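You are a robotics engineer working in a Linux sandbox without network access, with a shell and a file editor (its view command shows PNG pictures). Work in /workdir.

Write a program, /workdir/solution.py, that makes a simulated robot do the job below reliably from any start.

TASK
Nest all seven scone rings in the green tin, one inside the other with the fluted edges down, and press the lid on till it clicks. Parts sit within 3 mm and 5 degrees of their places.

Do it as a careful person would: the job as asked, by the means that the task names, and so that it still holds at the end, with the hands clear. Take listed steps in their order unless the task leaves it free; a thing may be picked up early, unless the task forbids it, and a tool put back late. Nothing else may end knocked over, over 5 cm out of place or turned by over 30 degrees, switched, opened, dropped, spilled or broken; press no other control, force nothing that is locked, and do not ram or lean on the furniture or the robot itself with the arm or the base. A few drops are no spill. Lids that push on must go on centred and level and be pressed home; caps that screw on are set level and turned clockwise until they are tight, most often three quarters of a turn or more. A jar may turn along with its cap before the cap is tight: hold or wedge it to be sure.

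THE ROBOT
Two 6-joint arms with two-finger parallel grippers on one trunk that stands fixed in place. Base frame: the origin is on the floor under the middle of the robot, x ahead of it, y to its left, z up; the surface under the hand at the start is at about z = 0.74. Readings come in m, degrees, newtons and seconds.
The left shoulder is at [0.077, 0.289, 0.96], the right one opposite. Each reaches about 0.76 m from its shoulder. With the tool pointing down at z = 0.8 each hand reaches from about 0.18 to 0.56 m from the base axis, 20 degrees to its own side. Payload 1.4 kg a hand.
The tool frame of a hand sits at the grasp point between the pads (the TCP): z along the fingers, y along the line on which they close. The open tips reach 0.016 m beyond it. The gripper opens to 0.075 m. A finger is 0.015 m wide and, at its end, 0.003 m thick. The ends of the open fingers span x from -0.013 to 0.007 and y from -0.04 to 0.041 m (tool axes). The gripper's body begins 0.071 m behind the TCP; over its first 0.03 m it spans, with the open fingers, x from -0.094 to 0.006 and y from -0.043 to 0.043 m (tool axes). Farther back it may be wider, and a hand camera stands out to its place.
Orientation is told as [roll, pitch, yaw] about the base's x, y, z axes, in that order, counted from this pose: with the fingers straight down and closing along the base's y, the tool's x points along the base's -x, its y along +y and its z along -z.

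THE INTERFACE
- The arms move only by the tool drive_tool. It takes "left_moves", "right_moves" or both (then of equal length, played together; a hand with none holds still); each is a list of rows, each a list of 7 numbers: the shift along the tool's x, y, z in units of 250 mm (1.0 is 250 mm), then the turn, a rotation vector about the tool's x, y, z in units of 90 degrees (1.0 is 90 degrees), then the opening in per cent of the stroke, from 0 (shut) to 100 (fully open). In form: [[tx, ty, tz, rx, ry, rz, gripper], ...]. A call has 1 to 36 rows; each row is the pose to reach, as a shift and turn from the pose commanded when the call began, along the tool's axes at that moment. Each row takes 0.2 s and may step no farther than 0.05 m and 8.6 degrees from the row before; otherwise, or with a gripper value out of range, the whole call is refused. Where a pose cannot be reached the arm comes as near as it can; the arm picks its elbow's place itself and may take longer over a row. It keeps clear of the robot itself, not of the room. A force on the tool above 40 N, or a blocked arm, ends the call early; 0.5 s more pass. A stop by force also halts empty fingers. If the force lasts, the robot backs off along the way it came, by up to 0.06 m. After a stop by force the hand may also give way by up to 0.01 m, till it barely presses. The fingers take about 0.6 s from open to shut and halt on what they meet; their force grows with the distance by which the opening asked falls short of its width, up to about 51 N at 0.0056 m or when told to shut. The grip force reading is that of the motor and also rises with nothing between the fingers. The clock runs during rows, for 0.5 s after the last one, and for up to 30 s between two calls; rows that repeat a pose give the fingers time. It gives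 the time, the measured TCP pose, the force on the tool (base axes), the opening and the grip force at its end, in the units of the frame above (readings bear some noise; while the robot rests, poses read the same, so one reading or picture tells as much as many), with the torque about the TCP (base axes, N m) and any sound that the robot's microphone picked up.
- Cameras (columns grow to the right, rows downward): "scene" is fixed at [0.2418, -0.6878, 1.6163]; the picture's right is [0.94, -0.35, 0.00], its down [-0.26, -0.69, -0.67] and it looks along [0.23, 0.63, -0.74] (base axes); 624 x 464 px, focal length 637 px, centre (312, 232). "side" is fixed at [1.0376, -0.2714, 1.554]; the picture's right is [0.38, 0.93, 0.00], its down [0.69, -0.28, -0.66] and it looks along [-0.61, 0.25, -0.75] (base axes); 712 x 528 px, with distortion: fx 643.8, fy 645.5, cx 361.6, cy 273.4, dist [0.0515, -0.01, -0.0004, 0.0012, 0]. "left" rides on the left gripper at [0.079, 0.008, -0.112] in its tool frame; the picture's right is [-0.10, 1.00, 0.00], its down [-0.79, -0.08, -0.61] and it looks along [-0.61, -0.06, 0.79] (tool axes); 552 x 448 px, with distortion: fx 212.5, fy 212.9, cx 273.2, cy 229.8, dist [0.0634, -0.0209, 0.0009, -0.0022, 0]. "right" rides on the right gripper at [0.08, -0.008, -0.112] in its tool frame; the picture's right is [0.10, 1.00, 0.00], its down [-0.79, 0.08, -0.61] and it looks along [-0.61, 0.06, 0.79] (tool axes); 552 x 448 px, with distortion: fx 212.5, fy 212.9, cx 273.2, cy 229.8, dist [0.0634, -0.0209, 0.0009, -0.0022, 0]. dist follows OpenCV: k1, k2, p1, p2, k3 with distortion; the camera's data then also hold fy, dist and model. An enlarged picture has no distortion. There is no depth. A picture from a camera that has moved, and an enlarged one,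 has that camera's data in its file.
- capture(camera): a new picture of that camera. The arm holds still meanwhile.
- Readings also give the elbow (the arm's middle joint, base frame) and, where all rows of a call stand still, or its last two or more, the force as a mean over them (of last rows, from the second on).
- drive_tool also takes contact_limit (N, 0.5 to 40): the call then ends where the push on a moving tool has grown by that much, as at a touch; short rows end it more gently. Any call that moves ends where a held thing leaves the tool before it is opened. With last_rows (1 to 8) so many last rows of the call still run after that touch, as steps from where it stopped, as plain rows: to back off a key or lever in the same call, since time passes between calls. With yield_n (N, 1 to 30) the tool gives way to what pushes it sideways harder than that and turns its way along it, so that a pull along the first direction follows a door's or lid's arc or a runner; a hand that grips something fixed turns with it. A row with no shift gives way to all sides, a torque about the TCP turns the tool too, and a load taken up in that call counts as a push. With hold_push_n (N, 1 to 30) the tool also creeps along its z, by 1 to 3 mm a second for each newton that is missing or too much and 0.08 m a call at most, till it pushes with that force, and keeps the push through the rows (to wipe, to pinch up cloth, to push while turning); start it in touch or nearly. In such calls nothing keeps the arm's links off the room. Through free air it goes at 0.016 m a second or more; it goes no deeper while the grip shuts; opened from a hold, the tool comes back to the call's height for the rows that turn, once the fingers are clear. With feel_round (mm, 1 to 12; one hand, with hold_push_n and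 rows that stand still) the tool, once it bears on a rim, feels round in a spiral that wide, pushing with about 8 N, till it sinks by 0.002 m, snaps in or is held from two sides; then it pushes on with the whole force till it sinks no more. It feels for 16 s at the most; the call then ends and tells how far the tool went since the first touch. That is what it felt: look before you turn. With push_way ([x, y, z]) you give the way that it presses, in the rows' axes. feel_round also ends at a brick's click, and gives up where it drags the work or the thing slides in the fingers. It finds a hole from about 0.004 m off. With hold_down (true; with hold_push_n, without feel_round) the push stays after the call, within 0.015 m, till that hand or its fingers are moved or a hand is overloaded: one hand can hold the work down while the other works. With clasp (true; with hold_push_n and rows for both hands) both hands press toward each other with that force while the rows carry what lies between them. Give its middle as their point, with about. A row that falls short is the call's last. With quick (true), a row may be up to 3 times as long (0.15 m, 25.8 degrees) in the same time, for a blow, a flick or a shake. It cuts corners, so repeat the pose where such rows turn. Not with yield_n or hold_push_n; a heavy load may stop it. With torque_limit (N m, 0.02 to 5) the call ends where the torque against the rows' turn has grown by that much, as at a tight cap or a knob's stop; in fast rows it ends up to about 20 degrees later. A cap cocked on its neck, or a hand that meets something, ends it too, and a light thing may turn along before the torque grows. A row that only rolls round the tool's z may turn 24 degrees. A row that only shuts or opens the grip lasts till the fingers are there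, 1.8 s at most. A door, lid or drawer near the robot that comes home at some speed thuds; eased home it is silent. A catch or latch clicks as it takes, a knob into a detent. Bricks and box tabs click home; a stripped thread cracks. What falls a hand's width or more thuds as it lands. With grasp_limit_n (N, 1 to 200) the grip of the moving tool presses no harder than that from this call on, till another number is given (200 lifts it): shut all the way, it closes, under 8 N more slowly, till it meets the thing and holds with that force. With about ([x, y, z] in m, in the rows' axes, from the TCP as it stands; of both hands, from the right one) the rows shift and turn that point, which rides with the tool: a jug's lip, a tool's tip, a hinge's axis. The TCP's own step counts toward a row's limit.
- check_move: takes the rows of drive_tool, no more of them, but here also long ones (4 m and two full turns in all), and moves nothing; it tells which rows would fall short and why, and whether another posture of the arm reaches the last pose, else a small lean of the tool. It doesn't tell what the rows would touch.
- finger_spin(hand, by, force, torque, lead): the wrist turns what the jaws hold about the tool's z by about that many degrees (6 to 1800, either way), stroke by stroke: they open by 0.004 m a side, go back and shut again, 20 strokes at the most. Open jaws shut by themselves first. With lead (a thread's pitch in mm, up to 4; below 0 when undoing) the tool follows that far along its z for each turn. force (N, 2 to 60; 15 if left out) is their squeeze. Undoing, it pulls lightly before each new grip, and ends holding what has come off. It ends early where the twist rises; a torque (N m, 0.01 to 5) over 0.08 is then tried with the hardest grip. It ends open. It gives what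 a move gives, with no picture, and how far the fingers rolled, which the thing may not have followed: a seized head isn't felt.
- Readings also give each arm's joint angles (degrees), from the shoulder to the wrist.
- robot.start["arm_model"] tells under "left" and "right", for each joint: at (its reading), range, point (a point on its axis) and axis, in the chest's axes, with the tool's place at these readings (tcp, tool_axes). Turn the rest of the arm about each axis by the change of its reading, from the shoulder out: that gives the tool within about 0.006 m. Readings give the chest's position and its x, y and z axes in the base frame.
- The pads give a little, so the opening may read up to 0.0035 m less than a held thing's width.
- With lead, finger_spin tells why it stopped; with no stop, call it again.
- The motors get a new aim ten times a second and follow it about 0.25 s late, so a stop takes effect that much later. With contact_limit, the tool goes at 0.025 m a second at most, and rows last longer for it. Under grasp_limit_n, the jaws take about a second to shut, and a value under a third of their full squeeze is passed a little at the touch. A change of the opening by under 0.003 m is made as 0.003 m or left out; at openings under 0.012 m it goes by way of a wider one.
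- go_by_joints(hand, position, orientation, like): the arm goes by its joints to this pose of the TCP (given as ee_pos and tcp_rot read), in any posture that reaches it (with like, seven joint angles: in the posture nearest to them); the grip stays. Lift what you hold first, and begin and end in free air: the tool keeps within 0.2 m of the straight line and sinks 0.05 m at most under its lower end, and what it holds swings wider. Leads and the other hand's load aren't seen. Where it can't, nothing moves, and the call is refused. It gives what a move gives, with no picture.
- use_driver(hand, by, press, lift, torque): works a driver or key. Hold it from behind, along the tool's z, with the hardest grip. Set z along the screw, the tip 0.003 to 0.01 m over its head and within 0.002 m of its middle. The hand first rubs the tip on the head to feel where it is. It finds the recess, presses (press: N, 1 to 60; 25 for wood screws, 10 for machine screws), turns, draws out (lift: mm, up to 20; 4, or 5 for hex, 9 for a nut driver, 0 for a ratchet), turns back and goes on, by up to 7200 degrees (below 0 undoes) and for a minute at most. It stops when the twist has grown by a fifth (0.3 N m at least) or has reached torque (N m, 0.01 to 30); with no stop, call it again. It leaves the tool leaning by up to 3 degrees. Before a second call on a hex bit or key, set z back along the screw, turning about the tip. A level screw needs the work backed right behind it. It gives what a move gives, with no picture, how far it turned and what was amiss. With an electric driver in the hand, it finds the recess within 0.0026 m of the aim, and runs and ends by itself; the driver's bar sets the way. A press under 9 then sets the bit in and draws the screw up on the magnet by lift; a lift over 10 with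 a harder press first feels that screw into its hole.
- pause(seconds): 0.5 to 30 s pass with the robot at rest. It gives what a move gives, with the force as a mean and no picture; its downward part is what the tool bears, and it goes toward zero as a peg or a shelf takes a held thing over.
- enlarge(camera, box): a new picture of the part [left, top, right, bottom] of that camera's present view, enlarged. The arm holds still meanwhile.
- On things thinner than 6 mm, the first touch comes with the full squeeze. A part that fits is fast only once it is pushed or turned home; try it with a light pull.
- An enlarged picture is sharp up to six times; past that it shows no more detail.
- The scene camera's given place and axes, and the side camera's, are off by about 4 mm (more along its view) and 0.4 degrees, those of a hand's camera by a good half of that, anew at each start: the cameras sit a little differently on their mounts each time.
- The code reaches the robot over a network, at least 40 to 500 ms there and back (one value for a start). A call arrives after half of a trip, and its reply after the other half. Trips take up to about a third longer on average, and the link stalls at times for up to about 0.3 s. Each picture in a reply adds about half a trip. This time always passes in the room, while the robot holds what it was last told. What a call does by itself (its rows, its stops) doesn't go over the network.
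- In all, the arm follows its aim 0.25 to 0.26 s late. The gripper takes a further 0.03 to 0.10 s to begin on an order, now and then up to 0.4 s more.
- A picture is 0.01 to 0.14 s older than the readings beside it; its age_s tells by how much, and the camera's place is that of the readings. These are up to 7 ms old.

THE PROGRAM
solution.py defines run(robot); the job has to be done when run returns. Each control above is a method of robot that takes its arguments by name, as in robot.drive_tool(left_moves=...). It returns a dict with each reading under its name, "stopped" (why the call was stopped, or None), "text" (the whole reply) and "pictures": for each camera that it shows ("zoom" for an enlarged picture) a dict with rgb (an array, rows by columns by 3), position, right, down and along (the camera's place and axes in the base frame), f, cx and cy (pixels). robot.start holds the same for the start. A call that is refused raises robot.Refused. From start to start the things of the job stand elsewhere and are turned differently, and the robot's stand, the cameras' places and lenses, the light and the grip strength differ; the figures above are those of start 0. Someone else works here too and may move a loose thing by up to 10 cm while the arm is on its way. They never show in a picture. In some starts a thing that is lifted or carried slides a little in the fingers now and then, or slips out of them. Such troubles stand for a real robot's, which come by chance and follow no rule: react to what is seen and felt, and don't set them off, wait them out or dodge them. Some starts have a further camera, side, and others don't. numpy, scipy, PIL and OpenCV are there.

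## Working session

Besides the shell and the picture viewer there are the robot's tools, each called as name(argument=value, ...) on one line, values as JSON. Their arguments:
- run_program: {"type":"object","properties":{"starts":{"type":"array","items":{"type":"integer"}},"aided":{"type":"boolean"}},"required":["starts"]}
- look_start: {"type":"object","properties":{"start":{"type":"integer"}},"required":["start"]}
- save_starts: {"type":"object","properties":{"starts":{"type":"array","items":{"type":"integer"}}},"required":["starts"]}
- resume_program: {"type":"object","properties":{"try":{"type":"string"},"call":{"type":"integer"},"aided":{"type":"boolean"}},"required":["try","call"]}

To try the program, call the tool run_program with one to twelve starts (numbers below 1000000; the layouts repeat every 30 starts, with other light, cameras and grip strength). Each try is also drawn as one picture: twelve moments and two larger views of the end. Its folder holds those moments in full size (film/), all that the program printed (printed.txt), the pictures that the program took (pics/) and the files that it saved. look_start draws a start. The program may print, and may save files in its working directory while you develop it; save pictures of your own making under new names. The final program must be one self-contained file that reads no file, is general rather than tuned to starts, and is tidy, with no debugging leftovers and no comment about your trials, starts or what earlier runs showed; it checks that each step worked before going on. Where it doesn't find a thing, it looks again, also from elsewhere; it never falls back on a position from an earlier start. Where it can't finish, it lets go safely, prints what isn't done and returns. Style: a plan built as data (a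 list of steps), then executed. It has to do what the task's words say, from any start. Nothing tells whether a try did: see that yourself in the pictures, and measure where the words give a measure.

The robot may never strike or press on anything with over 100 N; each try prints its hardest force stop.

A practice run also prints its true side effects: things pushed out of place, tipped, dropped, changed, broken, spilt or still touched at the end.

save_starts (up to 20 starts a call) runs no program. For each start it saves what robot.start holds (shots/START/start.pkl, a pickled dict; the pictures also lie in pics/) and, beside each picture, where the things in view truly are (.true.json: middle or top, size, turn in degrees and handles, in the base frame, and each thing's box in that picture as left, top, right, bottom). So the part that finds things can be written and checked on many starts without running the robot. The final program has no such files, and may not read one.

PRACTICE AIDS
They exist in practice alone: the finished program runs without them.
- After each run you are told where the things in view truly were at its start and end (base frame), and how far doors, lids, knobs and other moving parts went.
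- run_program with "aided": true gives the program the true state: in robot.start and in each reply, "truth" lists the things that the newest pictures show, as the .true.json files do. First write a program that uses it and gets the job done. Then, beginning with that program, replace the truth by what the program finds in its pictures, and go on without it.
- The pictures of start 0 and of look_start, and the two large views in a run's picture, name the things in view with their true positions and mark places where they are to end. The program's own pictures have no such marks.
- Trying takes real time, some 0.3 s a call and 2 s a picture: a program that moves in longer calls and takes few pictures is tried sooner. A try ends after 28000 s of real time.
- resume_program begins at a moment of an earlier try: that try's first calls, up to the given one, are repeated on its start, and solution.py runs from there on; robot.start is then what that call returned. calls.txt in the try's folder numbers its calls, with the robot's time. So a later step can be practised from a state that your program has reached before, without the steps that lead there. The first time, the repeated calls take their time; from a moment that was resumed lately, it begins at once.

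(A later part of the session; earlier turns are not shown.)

```bash
cd /workdir; cat /tmp/bash_jobs.1000/a95ed491c5b2/stdout | tail -30; cat /tmp/bash_jobs.1000/a95ed491c5b2/stderr | tail; ls; ls src dev tmp | head -150; cat mk.sh; wc -l src/*.py
```

```text
104
lid 141 sup [0.23 0.29 0.47] mean [0.04 0.06 0.19] med [0.03 0.05 0.08]
039_start188 514 lid sup 0.34 bar 0.22 err 0.12 mean 0.36 med 0.34 558_zoom.png
039_start188 546 lid sup 0.47 bar 0.22 err 0.14 mean 0.35 med 0.25 591_zoom.png
039_start194 568 lid sup 0.22 bar 0.22 err 0.04 mean 0.22 med 0.13 615_zoom.png
039_start194 730 lid sup 0.23 bar 0.22 err 0.03 mean 0.22 med 0.13 781_zoom.png
039_start194 649 lid sup 0.21 bar 0.22 err 0.03 mean 0.22 med 0.12 698_zoom.png
039_start194 811 lid sup 0.23 bar 0.22 err 0.03 mean 0.22 med 0.12 863_zoom.png
039_start194 894 lid sup 0.24 bar 0.22 err 0.04 mean 0.21 med 0.11 948_zoom.png
039_start191 576 lid sup 0.23 bar 0.22 err 0.05 mean 0.04 med 0.04 621_zoom.png
039_start191 752 lid sup 0.18 bar 0.22 err 0.35 mean 0.08 med 0.04 801_zoom.png
039_start191 750 lid sup 0.19 bar 0.22 err 0.38 mean 0.08 med 0.04 799_zoom.png
040_start187 596 lid sup 0.54 bar 0.22 err 0.03 mean 0.04 med 0.04 645_zoom.png
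039_start191 768 lid sup 0.23 bar 0.22 err 0.04 mean 0.04 med 0.04 818_zoom.png
040_start196 958 lid sup 0.21 bar 0.22 err 0.39 mean 0.07 med 0.04 1013_zoom.png
039_start191 655 lid sup 0.19 bar 0.22 err 0.38 mean 0.08 med 0.04 702_zoom.png
039_start191 671 lid sup 0.23 bar 0.22 err 0.05 mean 0.04 med 0.03 719_zoom.png
040_start196 778 lid sup 0.21 bar 0.22 err 0.39 mean 0.07 med 0.03 830_zoom.png
040_start196 956 lid sup 0.21 bar 0.22 err 0.40 mean 0.07 med 0.03 1011_zoom.png
040_start196 866 lid sup 0.21 bar 0.22 err 0.39 mean 0.07 med 0.03 919_zoom.png
040_start196 776 lid sup 0.21 bar 0.22 err 0.39 mean 0.07 med 0.03 828_zoom.png
039_start184 55 lid sup 0.23 bar 0.22 err 0.60 mean 0.07 med 0.03 067_zoom.png
040_start196 868 lid sup 0.20 bar 0.22 err 0.38 mean 0.07 med 0.03 921_zoom.png
039_start184 53 lid sup 0.31 bar 0.22 err 0.60 mean 0.06 med 0.03 064_zoom.png
040_start187 649 lid sup 0.53 bar 0.22 err 0.03 mean 0.03 med 0.02 700_zoom.png
dev
mk.sh
pics
runs
shots
solution.py
src
start0
tmp
dev:
a1.py
a2.py
a3.py
a4.py
a5.py
a6.py
base.py
c1.py
c2.py
c3.py
c4.py
c5.py
c6.py
c7.py
c8.py
c9.py
clutter.py
crop.py
drift.py
e1.py
e2.py
e3.py
e4.py
e5.py
e6.py
e7.py
e8.py
e9.py
end.py
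errs.py
fallen.py
fine.py
g1.py
g2.py
g3.py
h1.py
h2.py
joints.py
kept.py
land.py
lib.py
moves.py
old_arm.py
old_calibration.py
old_survey.py
picks.py
plot.py
show.py
slack.py
slack2.py
slips.py
snap.py
snap2.py
truth.py
vis0.py
x_check.py
x_common.py
x_drop.py
x_droplid.py
x_dropring.py
x_droptin.py
x_fric.py
x_fric2.py
x_lid.py
x_off.py
x_spy.py
x_steer.py

src:
10_geo.py
20_vision.py
25_parts.py
30_arm.py
40_bench.py
50_hands.py
60_job.py
90_run.py

tmp:
005_start11.png
005_start15.png
a.png
b.png
before_wrap.py
bias.py
bias2.py
bias3.py
c.png
calls115.txt
cases.pkl
clutter.pkl
cross.py
drops.png
drops.py
drops037.pkl
f1.py
fall.py
fall1.txt
fall2.txt
fallen_a.pkl
fallen_b.pkl
fallen_c.log
fallen_c.pkl
fe.py
files.txt
final_candidate_1.py
fv.png
fv.py
fz.py
gaps.py
gbj.py
h1.pkl
h1.py
h2.py
h3.py
hints.pkl
j1.png
j1.py
j2.png
j2.py
j3.png
j3.py
k.py
keep_final1.py
lag.py
lag2.py
lag3.py
lay.py
lay2.py
lidk.py
lidy.py
log.py
m.png
m044.png
m205.png
m209.png
m_scene_0.png
m_scene_10.png
m_scene_20.png
m_side_0.png
m_side_10.png
m_side_20.png
marg.py
marg2.py
mkreplay.sh
mont.py
moves.py
notes.py
o1.txt
#!/bin/sh
# mk.sh [extra files]: builds solution.py from src (plus dev wrappers)
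cd /workdir && cat src/*.py "$@" | python -c "
import sys,re
s=sys.stdin.read()
s=re.sub(r'\n+(# -{10,})',r'\n\n\n\1',s)
open('solution.py','w').write(s.rstrip()+'\n')" && python -m py_compile solution.py && rm -rf __pycache__
  109 src/10_geo.py
  240 src/20_vision.py
  147 src/25_parts.py
  232 src/30_arm.py
  247 src/40_bench.py
  283 src/50_hands.py
  236 src/60_job.py
   48 src/90_run.py
 1542 total
```

```bash
cd /workdir; cat src/25_parts.py; cat src/50_hands.py
```

```text
# ---------------------------------------------------------------------------------------------------------- parts

TIN_FLOOR = 4 * MM
LABEL_TOP, LABEL_BOTTOM = 27.3 * MM, 3 * MM
KNOB_WIDTH = 23 * MM
LID_SHUT = 31.5 * MM
PLAIN_TABLE = 0.11


@dataclass(eq=False)
class Part:
    """A round thing. Its frame sits in the middle of its foot; rim is the radius and the height of its top edge.

    A sighting counts if it has enough_support. Level and tilt differ from the table's only if it lies on others.
    """
    name: str
    kind: str
    radius: float
    height: float
    rim: tuple
    enough_support: float
    place: np.ndarray = None
    level: float = TABLE
    tilt: tuple = (0, 0, 0)

    @property
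    def least_support(self):
        """The support that will do for a part that is already being followed."""
        return 0.78 * self.enough_support

    @property
    def foot(self):
        return np.r_[self.place, self.level]

    @property
    def hub(self):
        """The middle of the rim."""
        return UP * self.rim[1]

    def bounds(self, pose, margin=12 * MM):
        return apply(pose, np.vstack([circle(self.radius + margin, z, 12) for z in (0, self.height)]))

    def displaced(self, pose, x):
        """The pose shifted by x[:3] and tilted by x[3:5] about the middle of the rim."""
        pivot = frame(self.hub)
        return moved(pose @ pivot, x[:3], [x[3], x[4], 0]) @ inverse(pivot)

    def edges(self, eye):
        """The kinds and the points of the outlines that an eye sees, all in the part's frame."""
        near = bearing(eye)
        if self.kind == "ring":
            return [("ring", circle(*self.rim))]
        side = np.arccos(min(self.radius / length(eye[:2]), 0.9))
        if self.kind == "lid":
            return [("lid", arc(*self.rim, near + side, near - side + 2 * np.pi)),
                    ("lid", arc(self.rim[0], 0, near - side, near + side))]
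        return [("tin", circle(*self.rim))] + [(kind, arc(self.radius, z, near - 0.85 * side, near + 0.85 * side))
                                               for kind, z in (("lid", LABEL_TOP), ("tin", LABEL_BOTTOM))]

    def hide(self, view, pose):
        """Marks what the part hides in a view."""
        top, bottom = (apply(pose, circle(self.radius, z, 24)) for z in (self.rim[1], 0))
        if self.kind == "lid":
            view.cover(np.vstack([top, bottom]), 2 * MM)
        else:
            for index in range(24):
                view.cover(np.vstack([top[[index - 1, index]], bottom[[index - 1, index]]]), 2 * MM)


def scone_ring(diameter):
    radius, height = diameter * MM / 2, 32 * MM
    return Part(f"the {diameter} mm ring", "ring", radius, height, (radius - RIM, height - RIM),
                min(0.48 - radius / 0.3, 0.38))


@dataclass
class Sighting:
    """Where a part's foot is, how well the picture bears that out, and where the rings inside it stand."""
    pose: np.ndarray
    support: float
    inside: dict

    @property
    def point(self):
        return self.pose[:3, 3]


def refine(view, part, guess, spread=4 * MM, tilt=0.8 * DEG, inside=None, windows=(2.5, 1.5, 1, 0.7)):
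    """Fits a part's outlines to a view. `inside` gives rings in it with their offsets and how sure those are."""
    inside = inside or {}
    eye = apply(inverse(guess), view.pose[:3, 3])
    edges = part.edges(eye)
    own = len(edges)
    for ring, (offset, _) in inside.items():
        foot = apply(inverse(guess), guess[:3, 3] + np.r_[offset, TIN_FLOOR])
        rim = arc(*ring.rim, bearing(eye), bearing(eye) + 2 * np.pi) + foot
        crossing = rim + (eye - rim) * (part.height - rim[0, 2]) / (eye[2] - rim[0, 2])
        edges.append(("ring", rim[length(crossing[:, :2]) < part.rim[0] - RIM]))

    def outlines(x):
        body = part.displaced(guess, x)
        shifts = np.vstack([np.zeros((own, 2)), x[5:].reshape(-1, 2)])
        return [apply(body, points) + np.r_[shift, 0] for (_, points), shift in zip(edges, shifts)]

    kinds = [kind for kind, _ in edges]
    spreads = np.r_[np.broadcast_to(spread, 3), tilt, tilt, np.repeat([doubt for _, doubt in inside.values()], 2)]
    x = view.fit(kinds, outlines, spreads, windows)
    responses = [view.responses(kind, points) for kind, points in zip(kinds, outlines(x))]
    return Sighting(part.displaced(guess, x), mean_support(np.concatenate(responses[:own]), 30),
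                    {ring: (offset + shift, mean_support(seen, 12)) for (ring, (offset, _)), shift, seen
                     in zip(inside.items(), x[5:].reshape(-1, 2), responses[own:])})


def sharpen(view, part, pose, tilt):
    """A part's pose with its distance from the camera measured as well as can be."""
    if part.kind != "ring":
        return pose
    rim = circle(part.rim[0] + 0.1 * MM, part.rim[1], 160)
    return part.displaced(pose, view.fit_bead(lambda x: apply(part.displaced(pose, x), rim), [4 * MM] * 3 + [tilt] * 2))


def mean_support(responses, least):
    return float(responses.sum() / max(len(responses), least))


def credit(view, part, seen):
    """A sighting's support, less what it owes to clutter: among many edges any outline finds some."""
    rounds = [apply(seen.pose, circle(part.radius + margin * MM, part.rim[1])) for margin in (5, 9, 13)]
    clutter = mean_support(np.concatenate([view.responses("ring", points) for points in rounds]), 30)
    return seen.support - 3 * max(clutter - PLAIN_TABLE, 0)


def sight(view, part, guess, reach, rise=8 * MM, tilt=0.8 * DEG):
    """The best fit of a part within `reach` sideways and `rise` up or down from a guess."""
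    eye = view.pose[:3, 3]
    plane = guess @ frame(part.hub)
    share = rise / abs((eye - plane[:3, 3]) @ plane[:3, 2])
    growth = share * part.rim[0]
    scales = 1 + np.linspace(-share, share, 1 + 2 * round(growth / (0.8 * MM))) * (growth > 0.4 * MM)
    found = view.circles(part.kind, part.rim[0] * scales, plane, reach, 0.5 * MM if reach < 0.04 else MM, 2)
    likeliest = sorted([(score, eye + (centre - eye) / scale) for scale, circles in zip(scales, found)
                        for score, centre in circles], key=lambda candidate: -candidate[0])[:3]
    guesses = [guess] + [moved(guess, centre - plane[:3, 3]) for _, centre in likeliest]
    return max((refine(view, part, start, [4 * MM, 4 * MM, rise / 2], tilt) for start in guesses),
               key=lambda fit: fit.support)


# --------------------------------------------------------------------------------------------- handling the parts

CARRY = 64 * MM
WIDEST_ACROSS = 62 * MM
LEANS = np.arange(0, 52, 2) * DEG
LEAST_LEAN = {"ring": 12 * DEG, "tin": 12 * DEG, "lid": 20 * DEG}
TWISTS = np.arange(-80, 100, 20) * DEG
PLINTH_FRONT, CRAMPED = 0.17, 0.225
HOOK_DEPTH, HOOK_RADIUS = 12 * MM, 24 * MM
SCATTER, OVERRUN = 70 * MM, 40 * MM
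FALLEN_SUPPORT = {"ring": 0.41, "lid": 0.2}
TILTS = [np.array([x, y, 0]) * 9 * DEG for x, y in itertools.product(range(-3, 4), repeat=2) if np.hypot(x, y) < 3.7]


class Grasp:
    """One way to take a part: a lid by its knob, a narrow ring across, anything wider by its wall on the given side.

    `hold` is the part's pose in the tool's frame.
    """

    def __init__(self, arm, part, lean, side, deep=False):
        self.arm, self.part, self.lean = arm, part, lean
        self.unseen, self.depth_doubt = 0, 2 * MM
        self.by_wall = by_wall = part.kind != "lid" and 2 * part.radius > WIDEST_ACROSS
        if part.kind == "lid":
            self.width, self.opening, waist, tips = KNOB_WIDTH, 45 * MM, 26 * MM, 16 * MM
        else:
            self.width = 2 * RIM if by_wall else 2 * part.radius
            self.opening = self.width + (14 if by_wall else 12) * MM
            waist, tips = part.rim[1], part.height - (12 if deep else 8 if by_wall else 7) * MM
        axes = tool_axes(0, -lean)
        front, back = (finger_corners(0, 1, FINGER_HEIGHTS[:2])[corners] @ axes.T for corners in ([0, 4], [0, 2, 6]))
        middle = np.mean([np.interp(front[0, 2] + waist - tips, edge[:, 2], edge[:, 0]) for edge in (front, back)])
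        self.hold = self.meant = inverse(frame([-middle, side * part.rim[0] * by_wall, tips - front[0, 2]], axes))

    @property
    def pose(self):
        return self.arm.pose @ self.hold

    @property
    def middle(self):
        """The part's middle in the tool's frame."""
        return apply(self.hold, UP * self.part.height / 2)

    @property
    def grip_height(self):
        """How far over the part's foot the lowest fingertip is."""
        return apply(inverse(self.hold), FINGERTIP)[2]

    def tool(self, foot, twist=0.0):
        """The tool's pose that has the part's foot at this point."""
        return self.arm.upright(foot, twist, self.part.tilt) @ inverse(self.hold)

    def closed_on_it(self):
        """Whether the opening fits the part. A ring's wall is so thin that only a picture tells it from nothing."""
        return (self.width - 4.5 * MM < self.arm.gap < self.width + 2 * MM
                and "held thing left" not in str(self.arm.reply["stopped"]))

    def track(self, view):
        """Measures anew how the part hangs in the fingers, and masks it in the view.

        Its distance from the camera is hard to see, so that may soon change only along with a shift in the picture.
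        """
        part, body = self.part, view.tool @ self.hold
        seen = refine(view, part, body, 2 * MM, 2 * DEG)
        if seen.support < part.enough_support:
            seen = sight(view, part, body, 10 * MM, 6 * MM, 4 * DEG)
        self.unseen = self.unseen + 1 if seen.support < part.least_support else 0
        if not self.unseen:
            change = difference(sharpen(view, part, seen.pose, 2 * DEG) @ frame(part.hub), body @ frame(part.hub))
            ray = unit(apply(body, part.hub) - view.pose[:3, 3])
            depth, shift = change[:3] @ ray, length(np.cross(change[:3], ray))
            allowed, self.depth_doubt = self.depth_doubt + 1.5 * shift, self.depth_doubt / 2
            change[:3] += ray * (np.clip(depth, -allowed, allowed) - depth)
            slid = shift > 1.5 * MM or length(change[3:]) > 4 * DEG
            self.hold = inverse(view.tool) @ part.displaced(body, change if slid else change / 2)
            if not self.by_wall:
                axis = self.hold[:3, 2]
                self.hold = moved(self.hold, [0, -self.hold[1, 3], 0], np.cross(axis, axis * [1, 0, 1]))
        drift = difference(self.hold @ frame(part.hub), self.meant @ frame(part.hub))
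        if not self.closed_on_it() or self.unseen > 3 or length(drift[:3]) > 9 * MM or length(drift[3:]) > 12 * DEG:
            raise Trouble(f"{part.name} has slipped")
        part.hide(view, view.tool @ self.hold)


def settle(arm, goals, goal, point, height, tolerance):
    """Steers to a height over ever newly measured goals. Returns the newest one, and whether the way was free."""
    held_up = 0.0
    for leniency in np.linspace(1, 2.2, 7):
        arm.steer(moved(arm.pose, -UP * held_up) if held_up else moved(goal, UP * height), point)
        goal = next(goals)
        miss = apply(arm.pose, point) - apply(goal, point) - UP * height
        if held_up and miss[2] > 3.5 * MM:
            return goal, False
        held_up = miss[2] * (miss[2] > 3.5 * MM)
        if not held_up and length(miss[:2]) < tolerance * leniency and abs(miss[2]) < (tolerance + MM) * leniency:
            return goal, True
    raise Trouble(f"the {arm.name} hand does not settle where it should")


def close_in(arm, goals, stages, point=FINGERTIP):
    """Steers down onto a goal through (height over it, sideways tolerance) stages in mm, going back one if held up."""
    goal, stage, setbacks = next(goals), 0, 0
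    while stage < len(stages):
        goal, free = settle(arm, goals, goal, point, *np.array(stages[stage]) * MM)
        stage, setbacks = (stage + 1, setbacks) if free else (stage - 1, setbacks + 1)
        if stage < 0 or setbacks > 2:
            raise Trouble(f"something is in the {arm.name} hand's way")
    return goal


class Hands(Bench):
    """Picks parts up, puts them down and draws them nearer."""

    def __init__(self, robot):
        super().__init__(robot)
        self.held, self.failed_twists = None, []
        self.ranges = np.array([self.working_range(lean) for lean in LEANS])

    def working_range(self, lean):
        """How far from its base an arm can work with this lean."""
        arm, near, far = self.arms[0], 0.35, FARTHEST
        while far - near > 2 * MM:
            middle = (near + far) / 2
            fits = all(arm.reaches(arm.polar(middle, 0, TABLE + z, lean)) for z in (0.035, 0.11))
            near, far = (middle, far) if fits else (near, middle)
        return near - 3 * MM

    def least_lean(self, arm, *places):
        """The least lean with which the arm gets to all these places; a right angle if there is none."""
        idle = self.parking(self.other(arm))[:2, 3]
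        distances = [np.where(length(place - idle) < HANDS_APART, np.inf, length(place - arm.base)) for place in places]
        return np.r_[LEANS, 90 * DEG][np.searchsorted(self.ranges, np.max(np.broadcast_arrays(*distances), axis=0))]

    def lean(self, arm, part, *places):
        return np.maximum(self.least_lean(arm, *places), LEAST_LEAN[part.kind])

    def approach(self, arm, part, lean, deep):
        """The grasp and the twist with the best view and the most room, of those that keep clear of the robot."""
        def merit(choice):
            tool = choice[0].tool(part.foot, choice[1])
            fingers = apply(tool, np.outer([-1, 1], [0, choice[0].opening / 2, 0]))[:, :2]
            camera = (tool @ arm.mount)[:3, 3]
            headroom = max(self.room(part, camera[:2]) + part.radius, 0) + camera[2] - TABLE - 80 * MM
            room = min(self.room(part, fingers).min() + part.radius, headroom)
            return (arm.reaches(tool) and arm.reaches(moved(tool, UP * 0.07)), camera[0] > PLINTH_FRONT,
                    min(room, 16 * MM) - (abs(choice[1]) / (20 * DEG) + 3 * self.failed_twists.count(choice[1])) * MM)

        grasps = [Grasp(arm, part, lean, side, deep) for side in (arm.side, -arm.side)]
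        choices = sorted(itertools.product(grasps[:1 + grasps[0].by_wall], TWISTS), key=merit, reverse=True)
        for grasp, twist in choices:
            way_down = [grasp.tool(part.foot + [-5 * MM, 0, z], twist) for z in (0.06, -5 * MM)]
            if arm.can_go(*way_down, opening=grasp.opening):
                return grasp, twist
        return choices[0]

    def pick(self, arm, part, lean, deep=False):
        self.use(arm)
        grasp, twist = self.approach(arm, part, lean, deep)
        depth = (part.height - grasp.grip_height) / MM
        self.lost.add(part)
        self.failed_twists.append(twist)
        goals = (grasp.tool(foot, twist) for foot in self.follow(arm, part, twist))
        goal = grasp.tool(part.foot, twist)
        if (goal @ arm.mount)[0, 3] < PLINTH_FRONT:
            # The robot's plinth will hide the part from close by.
            self.travel(arm, self.lookout(arm, part.place), grasp.opening)
            goal = next(itertools.islice(goals, 1, None))
            goals = itertools.repeat(goal)
        self.travel(arm, moved(goal, UP * (depth + 40) * MM), grasp.opening)
        goal = close_in(arm, goals, [(depth + 22, 6), (depth + 6, 2), (3, 3), (0, 1.5)])
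        hold = inverse(arm.pose) @ goal @ grasp.hold
        grasp.hold, self.held = moved(hold, [0, grasp.hold[1, 3] - hold[1, 3], 0]), grasp
        arm.grip(0)
        if not grasp.closed_on_it():
            raise Trouble(f"the fingers missed {part.name}")
        self.failed_twists.clear()
        arm.lift(CARRY)
        grasp.track(arm.inspect(part.bounds(grasp.pose)))
        return grasp

    def carry(self, grasp, place, height=CARRY):
        if grasp.pose[2, 3] < TABLE + CARRY - 8 * MM:
            grasp.arm.lift(TABLE + CARRY - grasp.pose[2, 3])
        grasp.arm.go(grasp.tool(np.r_[place, TABLE + height]), pace=0.03)

    def let_go(self, grasp, wider):
        """Opens the fingers by so much and lifts them clear."""
        grasp.arm.grip(grasp.arm.gap + wider)
        self.held = None
        grasp.arm.lift(grasp.part.height - grasp.grip_height + 22 * MM)

    def put_down(self, grasp, place):
        self.carry(grasp, place)
        grasp.part.place = place
        for height in (20 * MM, 4 * MM, -6 * MM):
            grasp.arm.steer(grasp.tool(np.r_[place, TABLE + height]), grasp.middle)
            if grasp.pose[2, 3] > TABLE + max(height, 0) + 12 * MM:
                self.lost.update(self.standing)
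                raise Trouble(f"something stands where {grasp.part.name} was to go")
        self.let_go(grasp, 10 * MM)
        self.lost.discard(grasp.part)

    def fallen_pose(self, arm, part):
        """The pose, by two views, of a part that may lean or lie on others, or None. The tin must not pass for it."""
        views = []
        for twist in (35 * DEG, -35 * DEG):
            self.travel(arm, self.lookout(arm, part.place, twist), STROKE)
            views.append(arm.inspect(part.bounds(frame(part.foot), SCATTER + 20 * MM)))
        guesses = [frame(part.foot)] + [frame(part.foot + UP * 30 * MM, turn(tilt)) for tilt in TILTS]
        fits = [sight(views[0], part, guess, SCATTER, 16 * MM, 5 * DEG) for guess in guesses]
        fits = [fit for fit in fits
                if fit.point[2] - TABLE > (26 if length(fit.point[:2] - self.tin.place) < 45 * MM else -8) * MM]
        checks = [refine(views[1], part, fit.pose, 2 * MM, 2 * DEG) for fit in fits]
        credits = [(credit(views[0], part, fit) + credit(views[1], part, check)) / 2
                   for fit, check in zip(fits, checks)]
        return fits[np.argmax(credits)].pose if max(credits, default=0) > FALLEN_SUPPORT[part.kind] else None

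    def retrieve(self, part):
        """Looks where a part has fallen, and picks it up if it rests on another one or stands round it."""
        def lean(arm):
            away = np.arcsin(axis[:2] @ unit(part.place - arm.base))
            return np.clip(self.least_lean(arm, part.place) + away, LEAST_LEAN[part.kind], LEANS[-1])

        self.use(self.nearest_arm(part.place))
        pose = self.fallen_pose(self.nearest_arm(part.place), part)
        if pose is None:
            return
        axis, part.place = pose[:3, 2], pose[:2, 3]
        if pose[2, 3] > TABLE + 12 * MM or axis[2] < np.cos(10 * DEG):
            part.level, part.tilt = pose[2, 3], unit(np.cross(UP, axis)) * np.arccos(axis[2])
        elif self.room(part, part.place) > -20 * MM:
            return
        arm = min(self.arms, key=lambda arm: lean(arm) + length(part.place - arm.base))
        try:
            self.pick(arm, part, lean(arm), deep=True)
        finally:
            part.level, part.tilt = TABLE, (0, 0, 0)

    def best_spot(self, arm, part, most_lean, cost):
        """Of the free spots that the arm reaches, the one with the least cost(spots); roomy and near ones go first."""
        spots = self.free_spots(part)
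        spots = spots[(self.least_lean(arm, spots) <= most_lean) & (length(spots - arm.base) > 0.33)]
        if not len(spots):
            raise Trouble(f"there is no room to put {part.name} down")
        bother = length(spots - part.place) / 0.2 - np.minimum(self.room(part, spots), 0.04) / (12 * MM)
        return spots[np.argmin(cost(spots) + bother)]

    def shift(self, part, cost):
        """Moves a part to the free spot with the least cost(spots)."""
        arm = self.nearest_arm(part.place)
        steady = part.kind != "lid" and part.radius > part.height
        if self.lean(arm, part, part.place) > (40 * DEG if steady else LEANS[-1]):
            self.pull(arm, part)
        cramped = part.place[0] < CRAMPED
        spot = self.best_spot(arm, part, 0 if cramped else max(self.lean(arm, part, part.place), 30 * DEG), cost)
        self.put_down(self.pick(arm, part, 0 if cramped else self.lean(arm, part, part.place, spot), deep=True), spot)

    def pull(self, arm, part):
        """Hooks the shut fingers into a part that is too far off to be picked up, and draws it nearer."""
        self.use(arm)
        ways = -toward(bearing(part.place - arm.base) + np.array([0, -12, 12, -24, 24, -36, 36]) * DEG).T
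        pulls = ways * ((length(part.place - arm.base) - 0.6) / (ways @ ways[0]))[:, None]
        paths = part.place + np.linspace(0.2, 1, 9)[:, None, None] * pulls
        pull = pulls[np.minimum(self.room(part, paths).min(0), 12 * MM).argmax()]
        inset = unit(pull) * max(part.radius - HOOK_RADIUS, 0)

        def hook(foot, lean):
            tip = arm.stance(foot + np.r_[inset, part.height - HOOK_DEPTH], lean)
            return tip @ frame(-UP * TIP_Z, turn(UP * arm.side * 90 * DEG))

        leans = [lean for margin in (25 * MM, 15 * MM, 5 * MM) for lean in np.arange(30, 56, 2) * DEG
                 if all(arm.reaches(hook(np.r_[part.place - margin * ways[0], TABLE + z], lean)) for z in (0, 0.07))]
        if not leans or part.kind == "lid":
            raise Trouble(f"{part.name} is out of reach")
        self.lost.add(part)
        self.travel(arm, hook(np.r_[part.place, TABLE + 50 * MM], leans[0]), 0)
        goal = close_in(arm, (hook(foot, leans[0]) for foot in self.follow(arm, part)), [(34, 6), (20, 3)])
        for share in np.linspace(0, 1, 2 + int(length(pull) / 0.025)):
            arm.steer(moved(goal, np.r_[share * pull, 0]))
        arm.lift(40 * MM)
        part.place = part.place + pull
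        self.find(part)
```

```bash
cd /workdir; cat tmp/fe.py; cat dev/fallen.py; python3 tmp/fe.py tmp/fallen_c.pkl | cut -c1-170
```

```text
exec(open('/workdir/dev/clutter.py').read().split('def one')[0])
for c in pickle.load(open(sys.argv[1],'rb')):
    p=parts[c['k']]; t=c['truth'][c['k']]; tin=np.array(c['truth']['tin']['centre']); out=[]
    for pen in (1,):
        sc=[np.mean([s-pen*3*max(cl-.11,0) for s,cl in zip(r['s'],r['c'])]) if (length(r['pose'][:2,3]-tin[:2])>.045 or r['pose'][2,3]>TABLE+.026) else 0 for r in c['rows']]
        r=c['rows'][int(np.argmax(sc))]; e=length(apply(r['pose'],UP*p.height/2)-t['centre'])*1000
        out.append('%s %.2f err %3.0f tilt %2.0f cl %.2f'%('TAKE' if max(sc)>p.enough_support else 'none',max(sc),e,np.arccos(r['pose'][2,2])/DEG,np.mean(r['c'])))
    if 1: print(c['run'][:3],c['run'][-3:],c['call'],c['k'],'tilt',t.get('tilt'),'d %.0f'%(1000*length(tin[:2]-t['centre'][:2])),'|',' | '.join(out))
exec(open('/workdir/dev/clutter.py').read().split('def one')[0])
WIDE=[np.array([x, y, 0]) * 9 * DEG for x, y in itertools.product(range(-5, 6), repeat=2) if np.hypot(x, y) < 5.5]
def cases(run):
    try: log,views=kept.load(run)
    except Exception: return []
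    out=[]; seen=set()
    for i,v in enumerate(views[:-2]):
        if v['tag']=='inspect' and views[i+1]['tag']=='inspect' and views[i+2]['tag'] in('<listcomp>','fallen_pose'):
            k=views[i+2]['k']; t=views[i+2]['truth']
            if k not in t: continue
            sig=(k,tuple(np.round(t[k]['centre'],2)))
            if sig in seen: continue
            seen.add(sig); out.append((run,v,views[i+1],k,views[i+2]['guess'],t))
    return out
def one(c):
    run,a,b,k,guess,t=c; part=parts[k]; V=[]
    for v in (a,b):
        view=View(kept.pic(v),v['pose'],v['tool']); view.cover_gripper(v['tool'],.075); V.append(view)
    foot=guess[:3,3]; guesses=[frame(foot)]+[frame(foot+UP*30*MM,turn(x)) for x in WIDE]; rows=[]
    for g in guesses:
        f=sight(V[0],part,g,SCATTER,16*MM,5*DEG); s=refine(V[1],part,f.pose,2*MM,2*DEG)
        rows.append(dict(g=np.arccos(g[2,2])/DEG,pose=f.pose,s=(f.support,s.support),c=(clutter(V[0],part,f.pose)[0],clutter(V[1],part,s.pose)[0])))
    return dict(run=run,call=a['call'],k=k,truth=t,rows=rows,files=(a['file'],b['file']))
if __name__=='__main__':
    runs=[os.path.basename(d) for pat in sys.argv[2:] for d in sorted(glob.glob('/workdir/runs/'+pat))]
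    C=sum(map(cases,runs),[]); print(len(C),flush=True)
    pickle.dump(Pool(2).map(one,C,1),open(sys.argv[1],'wb'))
038 141 163 90 tilt 35 d 65 | TAKE 0.53 err   8 tilt 35 cl 0.04
038 148 90 lid tilt 27 d 69 | TAKE 0.43 err   8 tilt 27 cl 0.05
038 148 226 90 tilt 0 d 23 | TAKE 0.62 err   8 tilt  0 cl 0.08
038 148 424 70 tilt 45 d 72 | TAKE 0.37 err  91 tilt  9 cl 0.11
038 149 247 70 tilt 44 d 71 | TAKE 0.43 err   5 tilt 45 cl 0.05
038 151 114 90 tilt 29 d 0 | TAKE 0.70 err   5 tilt 29 cl 0.12
038 151 133 90 tilt 29 d 1 | TAKE 0.70 err   4 tilt 29 cl 0.12
038 151 299 90 tilt 28 d 0 | TAKE 0.49 err  11 tilt 28 cl 0.09
038 153 201 70 tilt 180 d 134 | none 0.28 err 135 tilt 37 cl 0.14
038 155 188 80 tilt 90 d 86 | none 0.30 err  76 tilt 22 cl 0.12
038 157 118 90 tilt 44 d 49 | TAKE 0.55 err   5 tilt 43 cl 0.08
038 157 140 90 tilt 52 d 43 | TAKE 0.52 err   6 tilt 51 cl 0.09
038 157 153 90 tilt 35 d 67 | TAKE 0.56 err   6 tilt 37 cl 0.06
038 157 204 90 tilt 38 d 59 | TAKE 0.60 err   5 tilt 38 cl 0.06
038 157 365 80 tilt 39 d 70 | TAKE 0.57 err   5 tilt 39 cl 0.08
038 157 513 70 tilt 13 d 19 | TAKE 0.62 err   6 tilt 13 cl 0.09
038 157 651 60 tilt 60 d 1 | none 0.26 err  33 tilt 47 cl 0.11
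038 157 1001 60 tilt 85 d 4 | none 0.05 err 390 tilt 38 cl 0.02
038 159 116 90 tilt 36 d 64 | TAKE 0.55 err   4 tilt 36 cl 0.07
038 159 267 80 tilt 47 d 1 | none 0.30 err  20 tilt 47 cl 0.14
038 159 288 80 tilt 0 d 6 | none 0.32 err  44 tilt 49 cl 0.13
038 160 116 90 tilt 32 d 77 | TAKE 0.58 err   2 tilt 32 cl 0.07
038 160 251 80 tilt 41 d 67 | TAKE 0.53 err   4 tilt 40 cl 0.04
038 165 197 80 tilt 90 d 86 | none 0.31 err  66 tilt  0 cl 0.14
039 183 481 lid tilt 27 d 68 | TAKE 0.26 err   9 tilt 26 cl 0.06
039 184 486 lid tilt 28 d 67 | TAKE 0.38 err   8 tilt 25 cl 0.03
039 184 546 lid tilt 27 d 69 | TAKE 0.44 err   5 tilt 27 cl 0.04
039 185 497 lid tilt 25 d 80 | TAKE 0.40 err   3 tilt 25 cl 0.05
039 185 573 lid tilt 27 d 67 | TAKE 0.42 err   2 tilt 27 cl 0.06
039 186 486 lid tilt 27 d 68 | TAKE 0.37 err   2 tilt 29 cl 0.02
039 186 539 lid tilt 26 d 73 | TAKE 0.46 err   6 tilt 26 cl 0.05
039 187 618 lid tilt 11 d 22 | TAKE 0.27 err  23 tilt  9 cl 0.05
039 188 506 lid tilt 0 d 114 | TAKE 0.40 err   5 tilt  2 cl 0.04
039 188 577 lid tilt 26 d 71 | TAKE 0.31 err   8 tilt 26 cl 0.02
039 189 546 lid tilt 26 d 69 | TAKE 0.44 err   5 tilt 26 cl 0.03
039 189 601 lid tilt 28 d 67 | TAKE 0.40 err   6 tilt 29 cl 0.03
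039 190 508 lid tilt 27 d 67 | TAKE 0.38 err   5 tilt 27 cl 0.04
039 190 580 lid tilt 8 d 7 | TAKE 0.48 err   4 tilt  8 cl 0.04
039 191 492 lid tilt 27 d 69 | TAKE 0.38 err   7 tilt 27 cl 0.04
039 191 566 lid tilt 27 d 68 | TAKE 0.31 err   6 tilt 27 cl 0.04
039 192 509 lid tilt 27 d 69 | TAKE 0.35 err   7 tilt 25 cl 0.04
039 192 560 lid tilt 26 d 69 | TAKE 0.53 err   6 tilt 27 cl 0.04
039 193 604 lid tilt 12 d 29 | TAKE 0.30 err   3 tilt 12 cl 0.03
039 194 560 lid tilt 17 d 51 | TAKE 0.27 err   8 tilt 16 cl 0.05
040 183 493 lid tilt 27 d 69 | TAKE 0.25 err   8 tilt 26 cl 0.08
040 183 546 lid tilt 27 d 69 | TAKE 0.25 err   9 tilt 26 cl 0.04
040 187 559 lid tilt 29 d 66 | TAKE 0.32 err  29 tilt 29 cl 0.03
040 187 619 lid tilt 8 d 11 | TAKE 0.34 err  24 tilt  9 cl 0.05
040 188 516 lid tilt 10 d 20 | TAKE 0.39 err   7 tilt  9 cl 0.03
040 188 567 lid tilt 28 d 66 | TAKE 0.36 err   7 tilt 27 cl 0.02
040 191 509 lid tilt 25 d 78 | TAKE 0.37 err   7 tilt 25 cl 0.04
040 191 563 lid tilt 9 d 17 | TAKE 0.27 err  10 tilt 10 cl 0.05
040 193 610 lid tilt 16 d 45 | TAKE 0.27 err   4 tilt 15 cl 0.04
040 193 661 lid tilt 26 d 70 | TAKE 0.39 err   2 tilt 26 cl 0.05
040 194 474 lid tilt 27 d 68 | TAKE 0.41 err   3 tilt 25 cl 0.06
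040 194 553 lid tilt 9 d 15 | TAKE 0.34 err   7 tilt  9 cl 0.04
040 195 618 lid tilt 27 d 68 | TAKE 0.43 err   6 tilt 27 cl 0.04
040 195 669 lid tilt 26 d 70 | TAKE 0.45 err   8 tilt 26 cl 0.04
040 196 550 lid tilt 0 d 112 | TAKE 0.38 err   5 tilt  1 cl 0.04
040 196 580 lid tilt 28 d 66 | none 0.22 err   4 tilt 28 cl 0.07
040 197 571 lid tilt 22 d 102 | none 0.20 err   4 tilt 22 cl 0.05
040 198 523 lid tilt 27 d 68 | none 0.21 err   6 tilt 26 cl 0.05
040 198 547 lid tilt 26 d 71 | none 0.00 err  81 tilt  3 cl 0.33
040 198 575 lid tilt 24 d 89 | none 0.00 err  98 tilt  1 cl 0.34
043 171 143 90 tilt 0 d 178 | TAKE 0.55 err   2 tilt  4 cl 0.06
043 171 322 80 tilt 0 d 143 | TAKE 0.60 err   8 tilt  1 cl 0.14
043 171 500 90 tilt 0 d 155 | none 0.18 err  96 tilt 51 cl 0.08
043 172 162 90 tilt 0 d 269 | TAKE 0.58 err   4 tilt  1 cl 0.06
043 172 210 90 tilt 0 d 317 | TAKE 0.58 err   3 tilt  1 cl 0.07
043 172 326 80 tilt 30 d 310 | TAKE 0.56 err   3 tilt 30 cl 0.05
043 173 164 80 tilt 0 d 92 | TAKE 0.73 err   5 tilt  0 cl 0.10
043 173 276 70 tilt 0 d 89 | TAKE 0.74 err   5 tilt  0 cl 0.10
043 174 116 90 tilt 0 d 181 | TAKE 0.64 err   3 tilt  0 cl 0.06
043 174 359 60 tilt 0 d 187 | TAKE 0.66 err   2 tilt  1 cl 0.05
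043 176 160 80 tilt 0 d 121 | TAKE 0.57 err   7 tilt  0 cl 0.06
043 176 337 60 tilt 0 d 114 | TAKE 0.59 err   6 tilt  0 cl 0.06
043 177 158 80 tilt 30 d 198 | TAKE 0.51 err   1 tilt 29 cl 0.05
043 177 272 70 tilt 31 d 106 | TAKE 0.60 err   1 tilt 32 cl 0.08
043 178 95 90 tilt 0 d 141 | TAKE 0.70 err   3 tilt  1 cl 0.09
043 178 255 70 tilt 0 d 124 | TAKE 0.68 err   3 tilt  1 cl 0.06
043 180 197 70 tilt 0 d 141 | TAKE 0.63 err   8 tilt  1 cl 0.05
043 180 309 60 tilt 0 d 87 | TAKE 0.65 err  10 tilt  1 cl 0.09
043 182 263 70 tilt 27 d 160 | TAKE 0.62 err   7 tilt 27 cl 0.04
043 205 184 80 tilt 30 d 148 | TAKE 0.69 err   4 tilt 31 cl 0.05
043 205 252 80 tilt 0 d 234 | TAKE 0.67 err   4 tilt  0 cl 0.06
044 183 209 70 tilt 45 d 71 | none 0.29 err  87 tilt 34 cl 0.13
044 185 242 70 tilt 49 d 66 | TAKE 0.49 err   6 tilt 49 cl 0.07
044 187 343 70 tilt 44 d 71 | TAKE 0.43 err  27 tilt 45 cl 0.04
044 189 118 90 tilt 46 d 47 | TAKE 0.48 err   4 tilt 46 cl 0.06
044 191 116 90 tilt 0 d 22 | TAKE 0.68 err   8 tilt  1 cl 0.07
044 191 616 lid tilt 27 d 68 | TAKE 0.36 err   7 tilt 27 cl 0.04
044 191 747 lid tilt 25 d 79 | none 0.07 err  10 tilt 21 cl 0.15
044 194 191 80 tilt 42 d 64 | TAKE 0.59 err   8 tilt 42 cl 0.09
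044 194 618 lid tilt 27 d 68 | TAKE 0.24 err   7 tilt 26 cl 0.09
044 194 671 lid tilt 27 d 68 | TAKE 0.41 err   7 tilt 27 cl 0.05
044 195 170 90 tilt 36 d 64 | TAKE 0.52 err   4 tilt 36 cl 0.06
044 195 186 90 tilt 40 d 56 | TAKE 0.50 err   2 tilt 40 cl 0.06
044 195 672 lid tilt 16 d 48 | TAKE 0.45 err   7 tilt 16 cl 0.03
044 195 722 lid tilt 0 d 190 | TAKE 0.46 err   5 tilt  1 cl 0.04
044 195 749 lid tilt 0 d 190 | TAKE 0.46 err   5 tilt  1 cl 0.04
044 195 779 lid tilt 27 d 68 | TAKE 0.44 err   9 tilt 27 cl 0.04
044 197 352 60 tilt 9 d 21 | TAKE 0.56 err   5 tilt  9 cl 0.10
044 197 659 lid tilt 27 d 67 | TAKE 0.26 err   4 tilt 27 cl 0.07
044 197 712 lid tilt 26 d 70 | TAKE 0.22 err   2 tilt 27 cl 0.06
```

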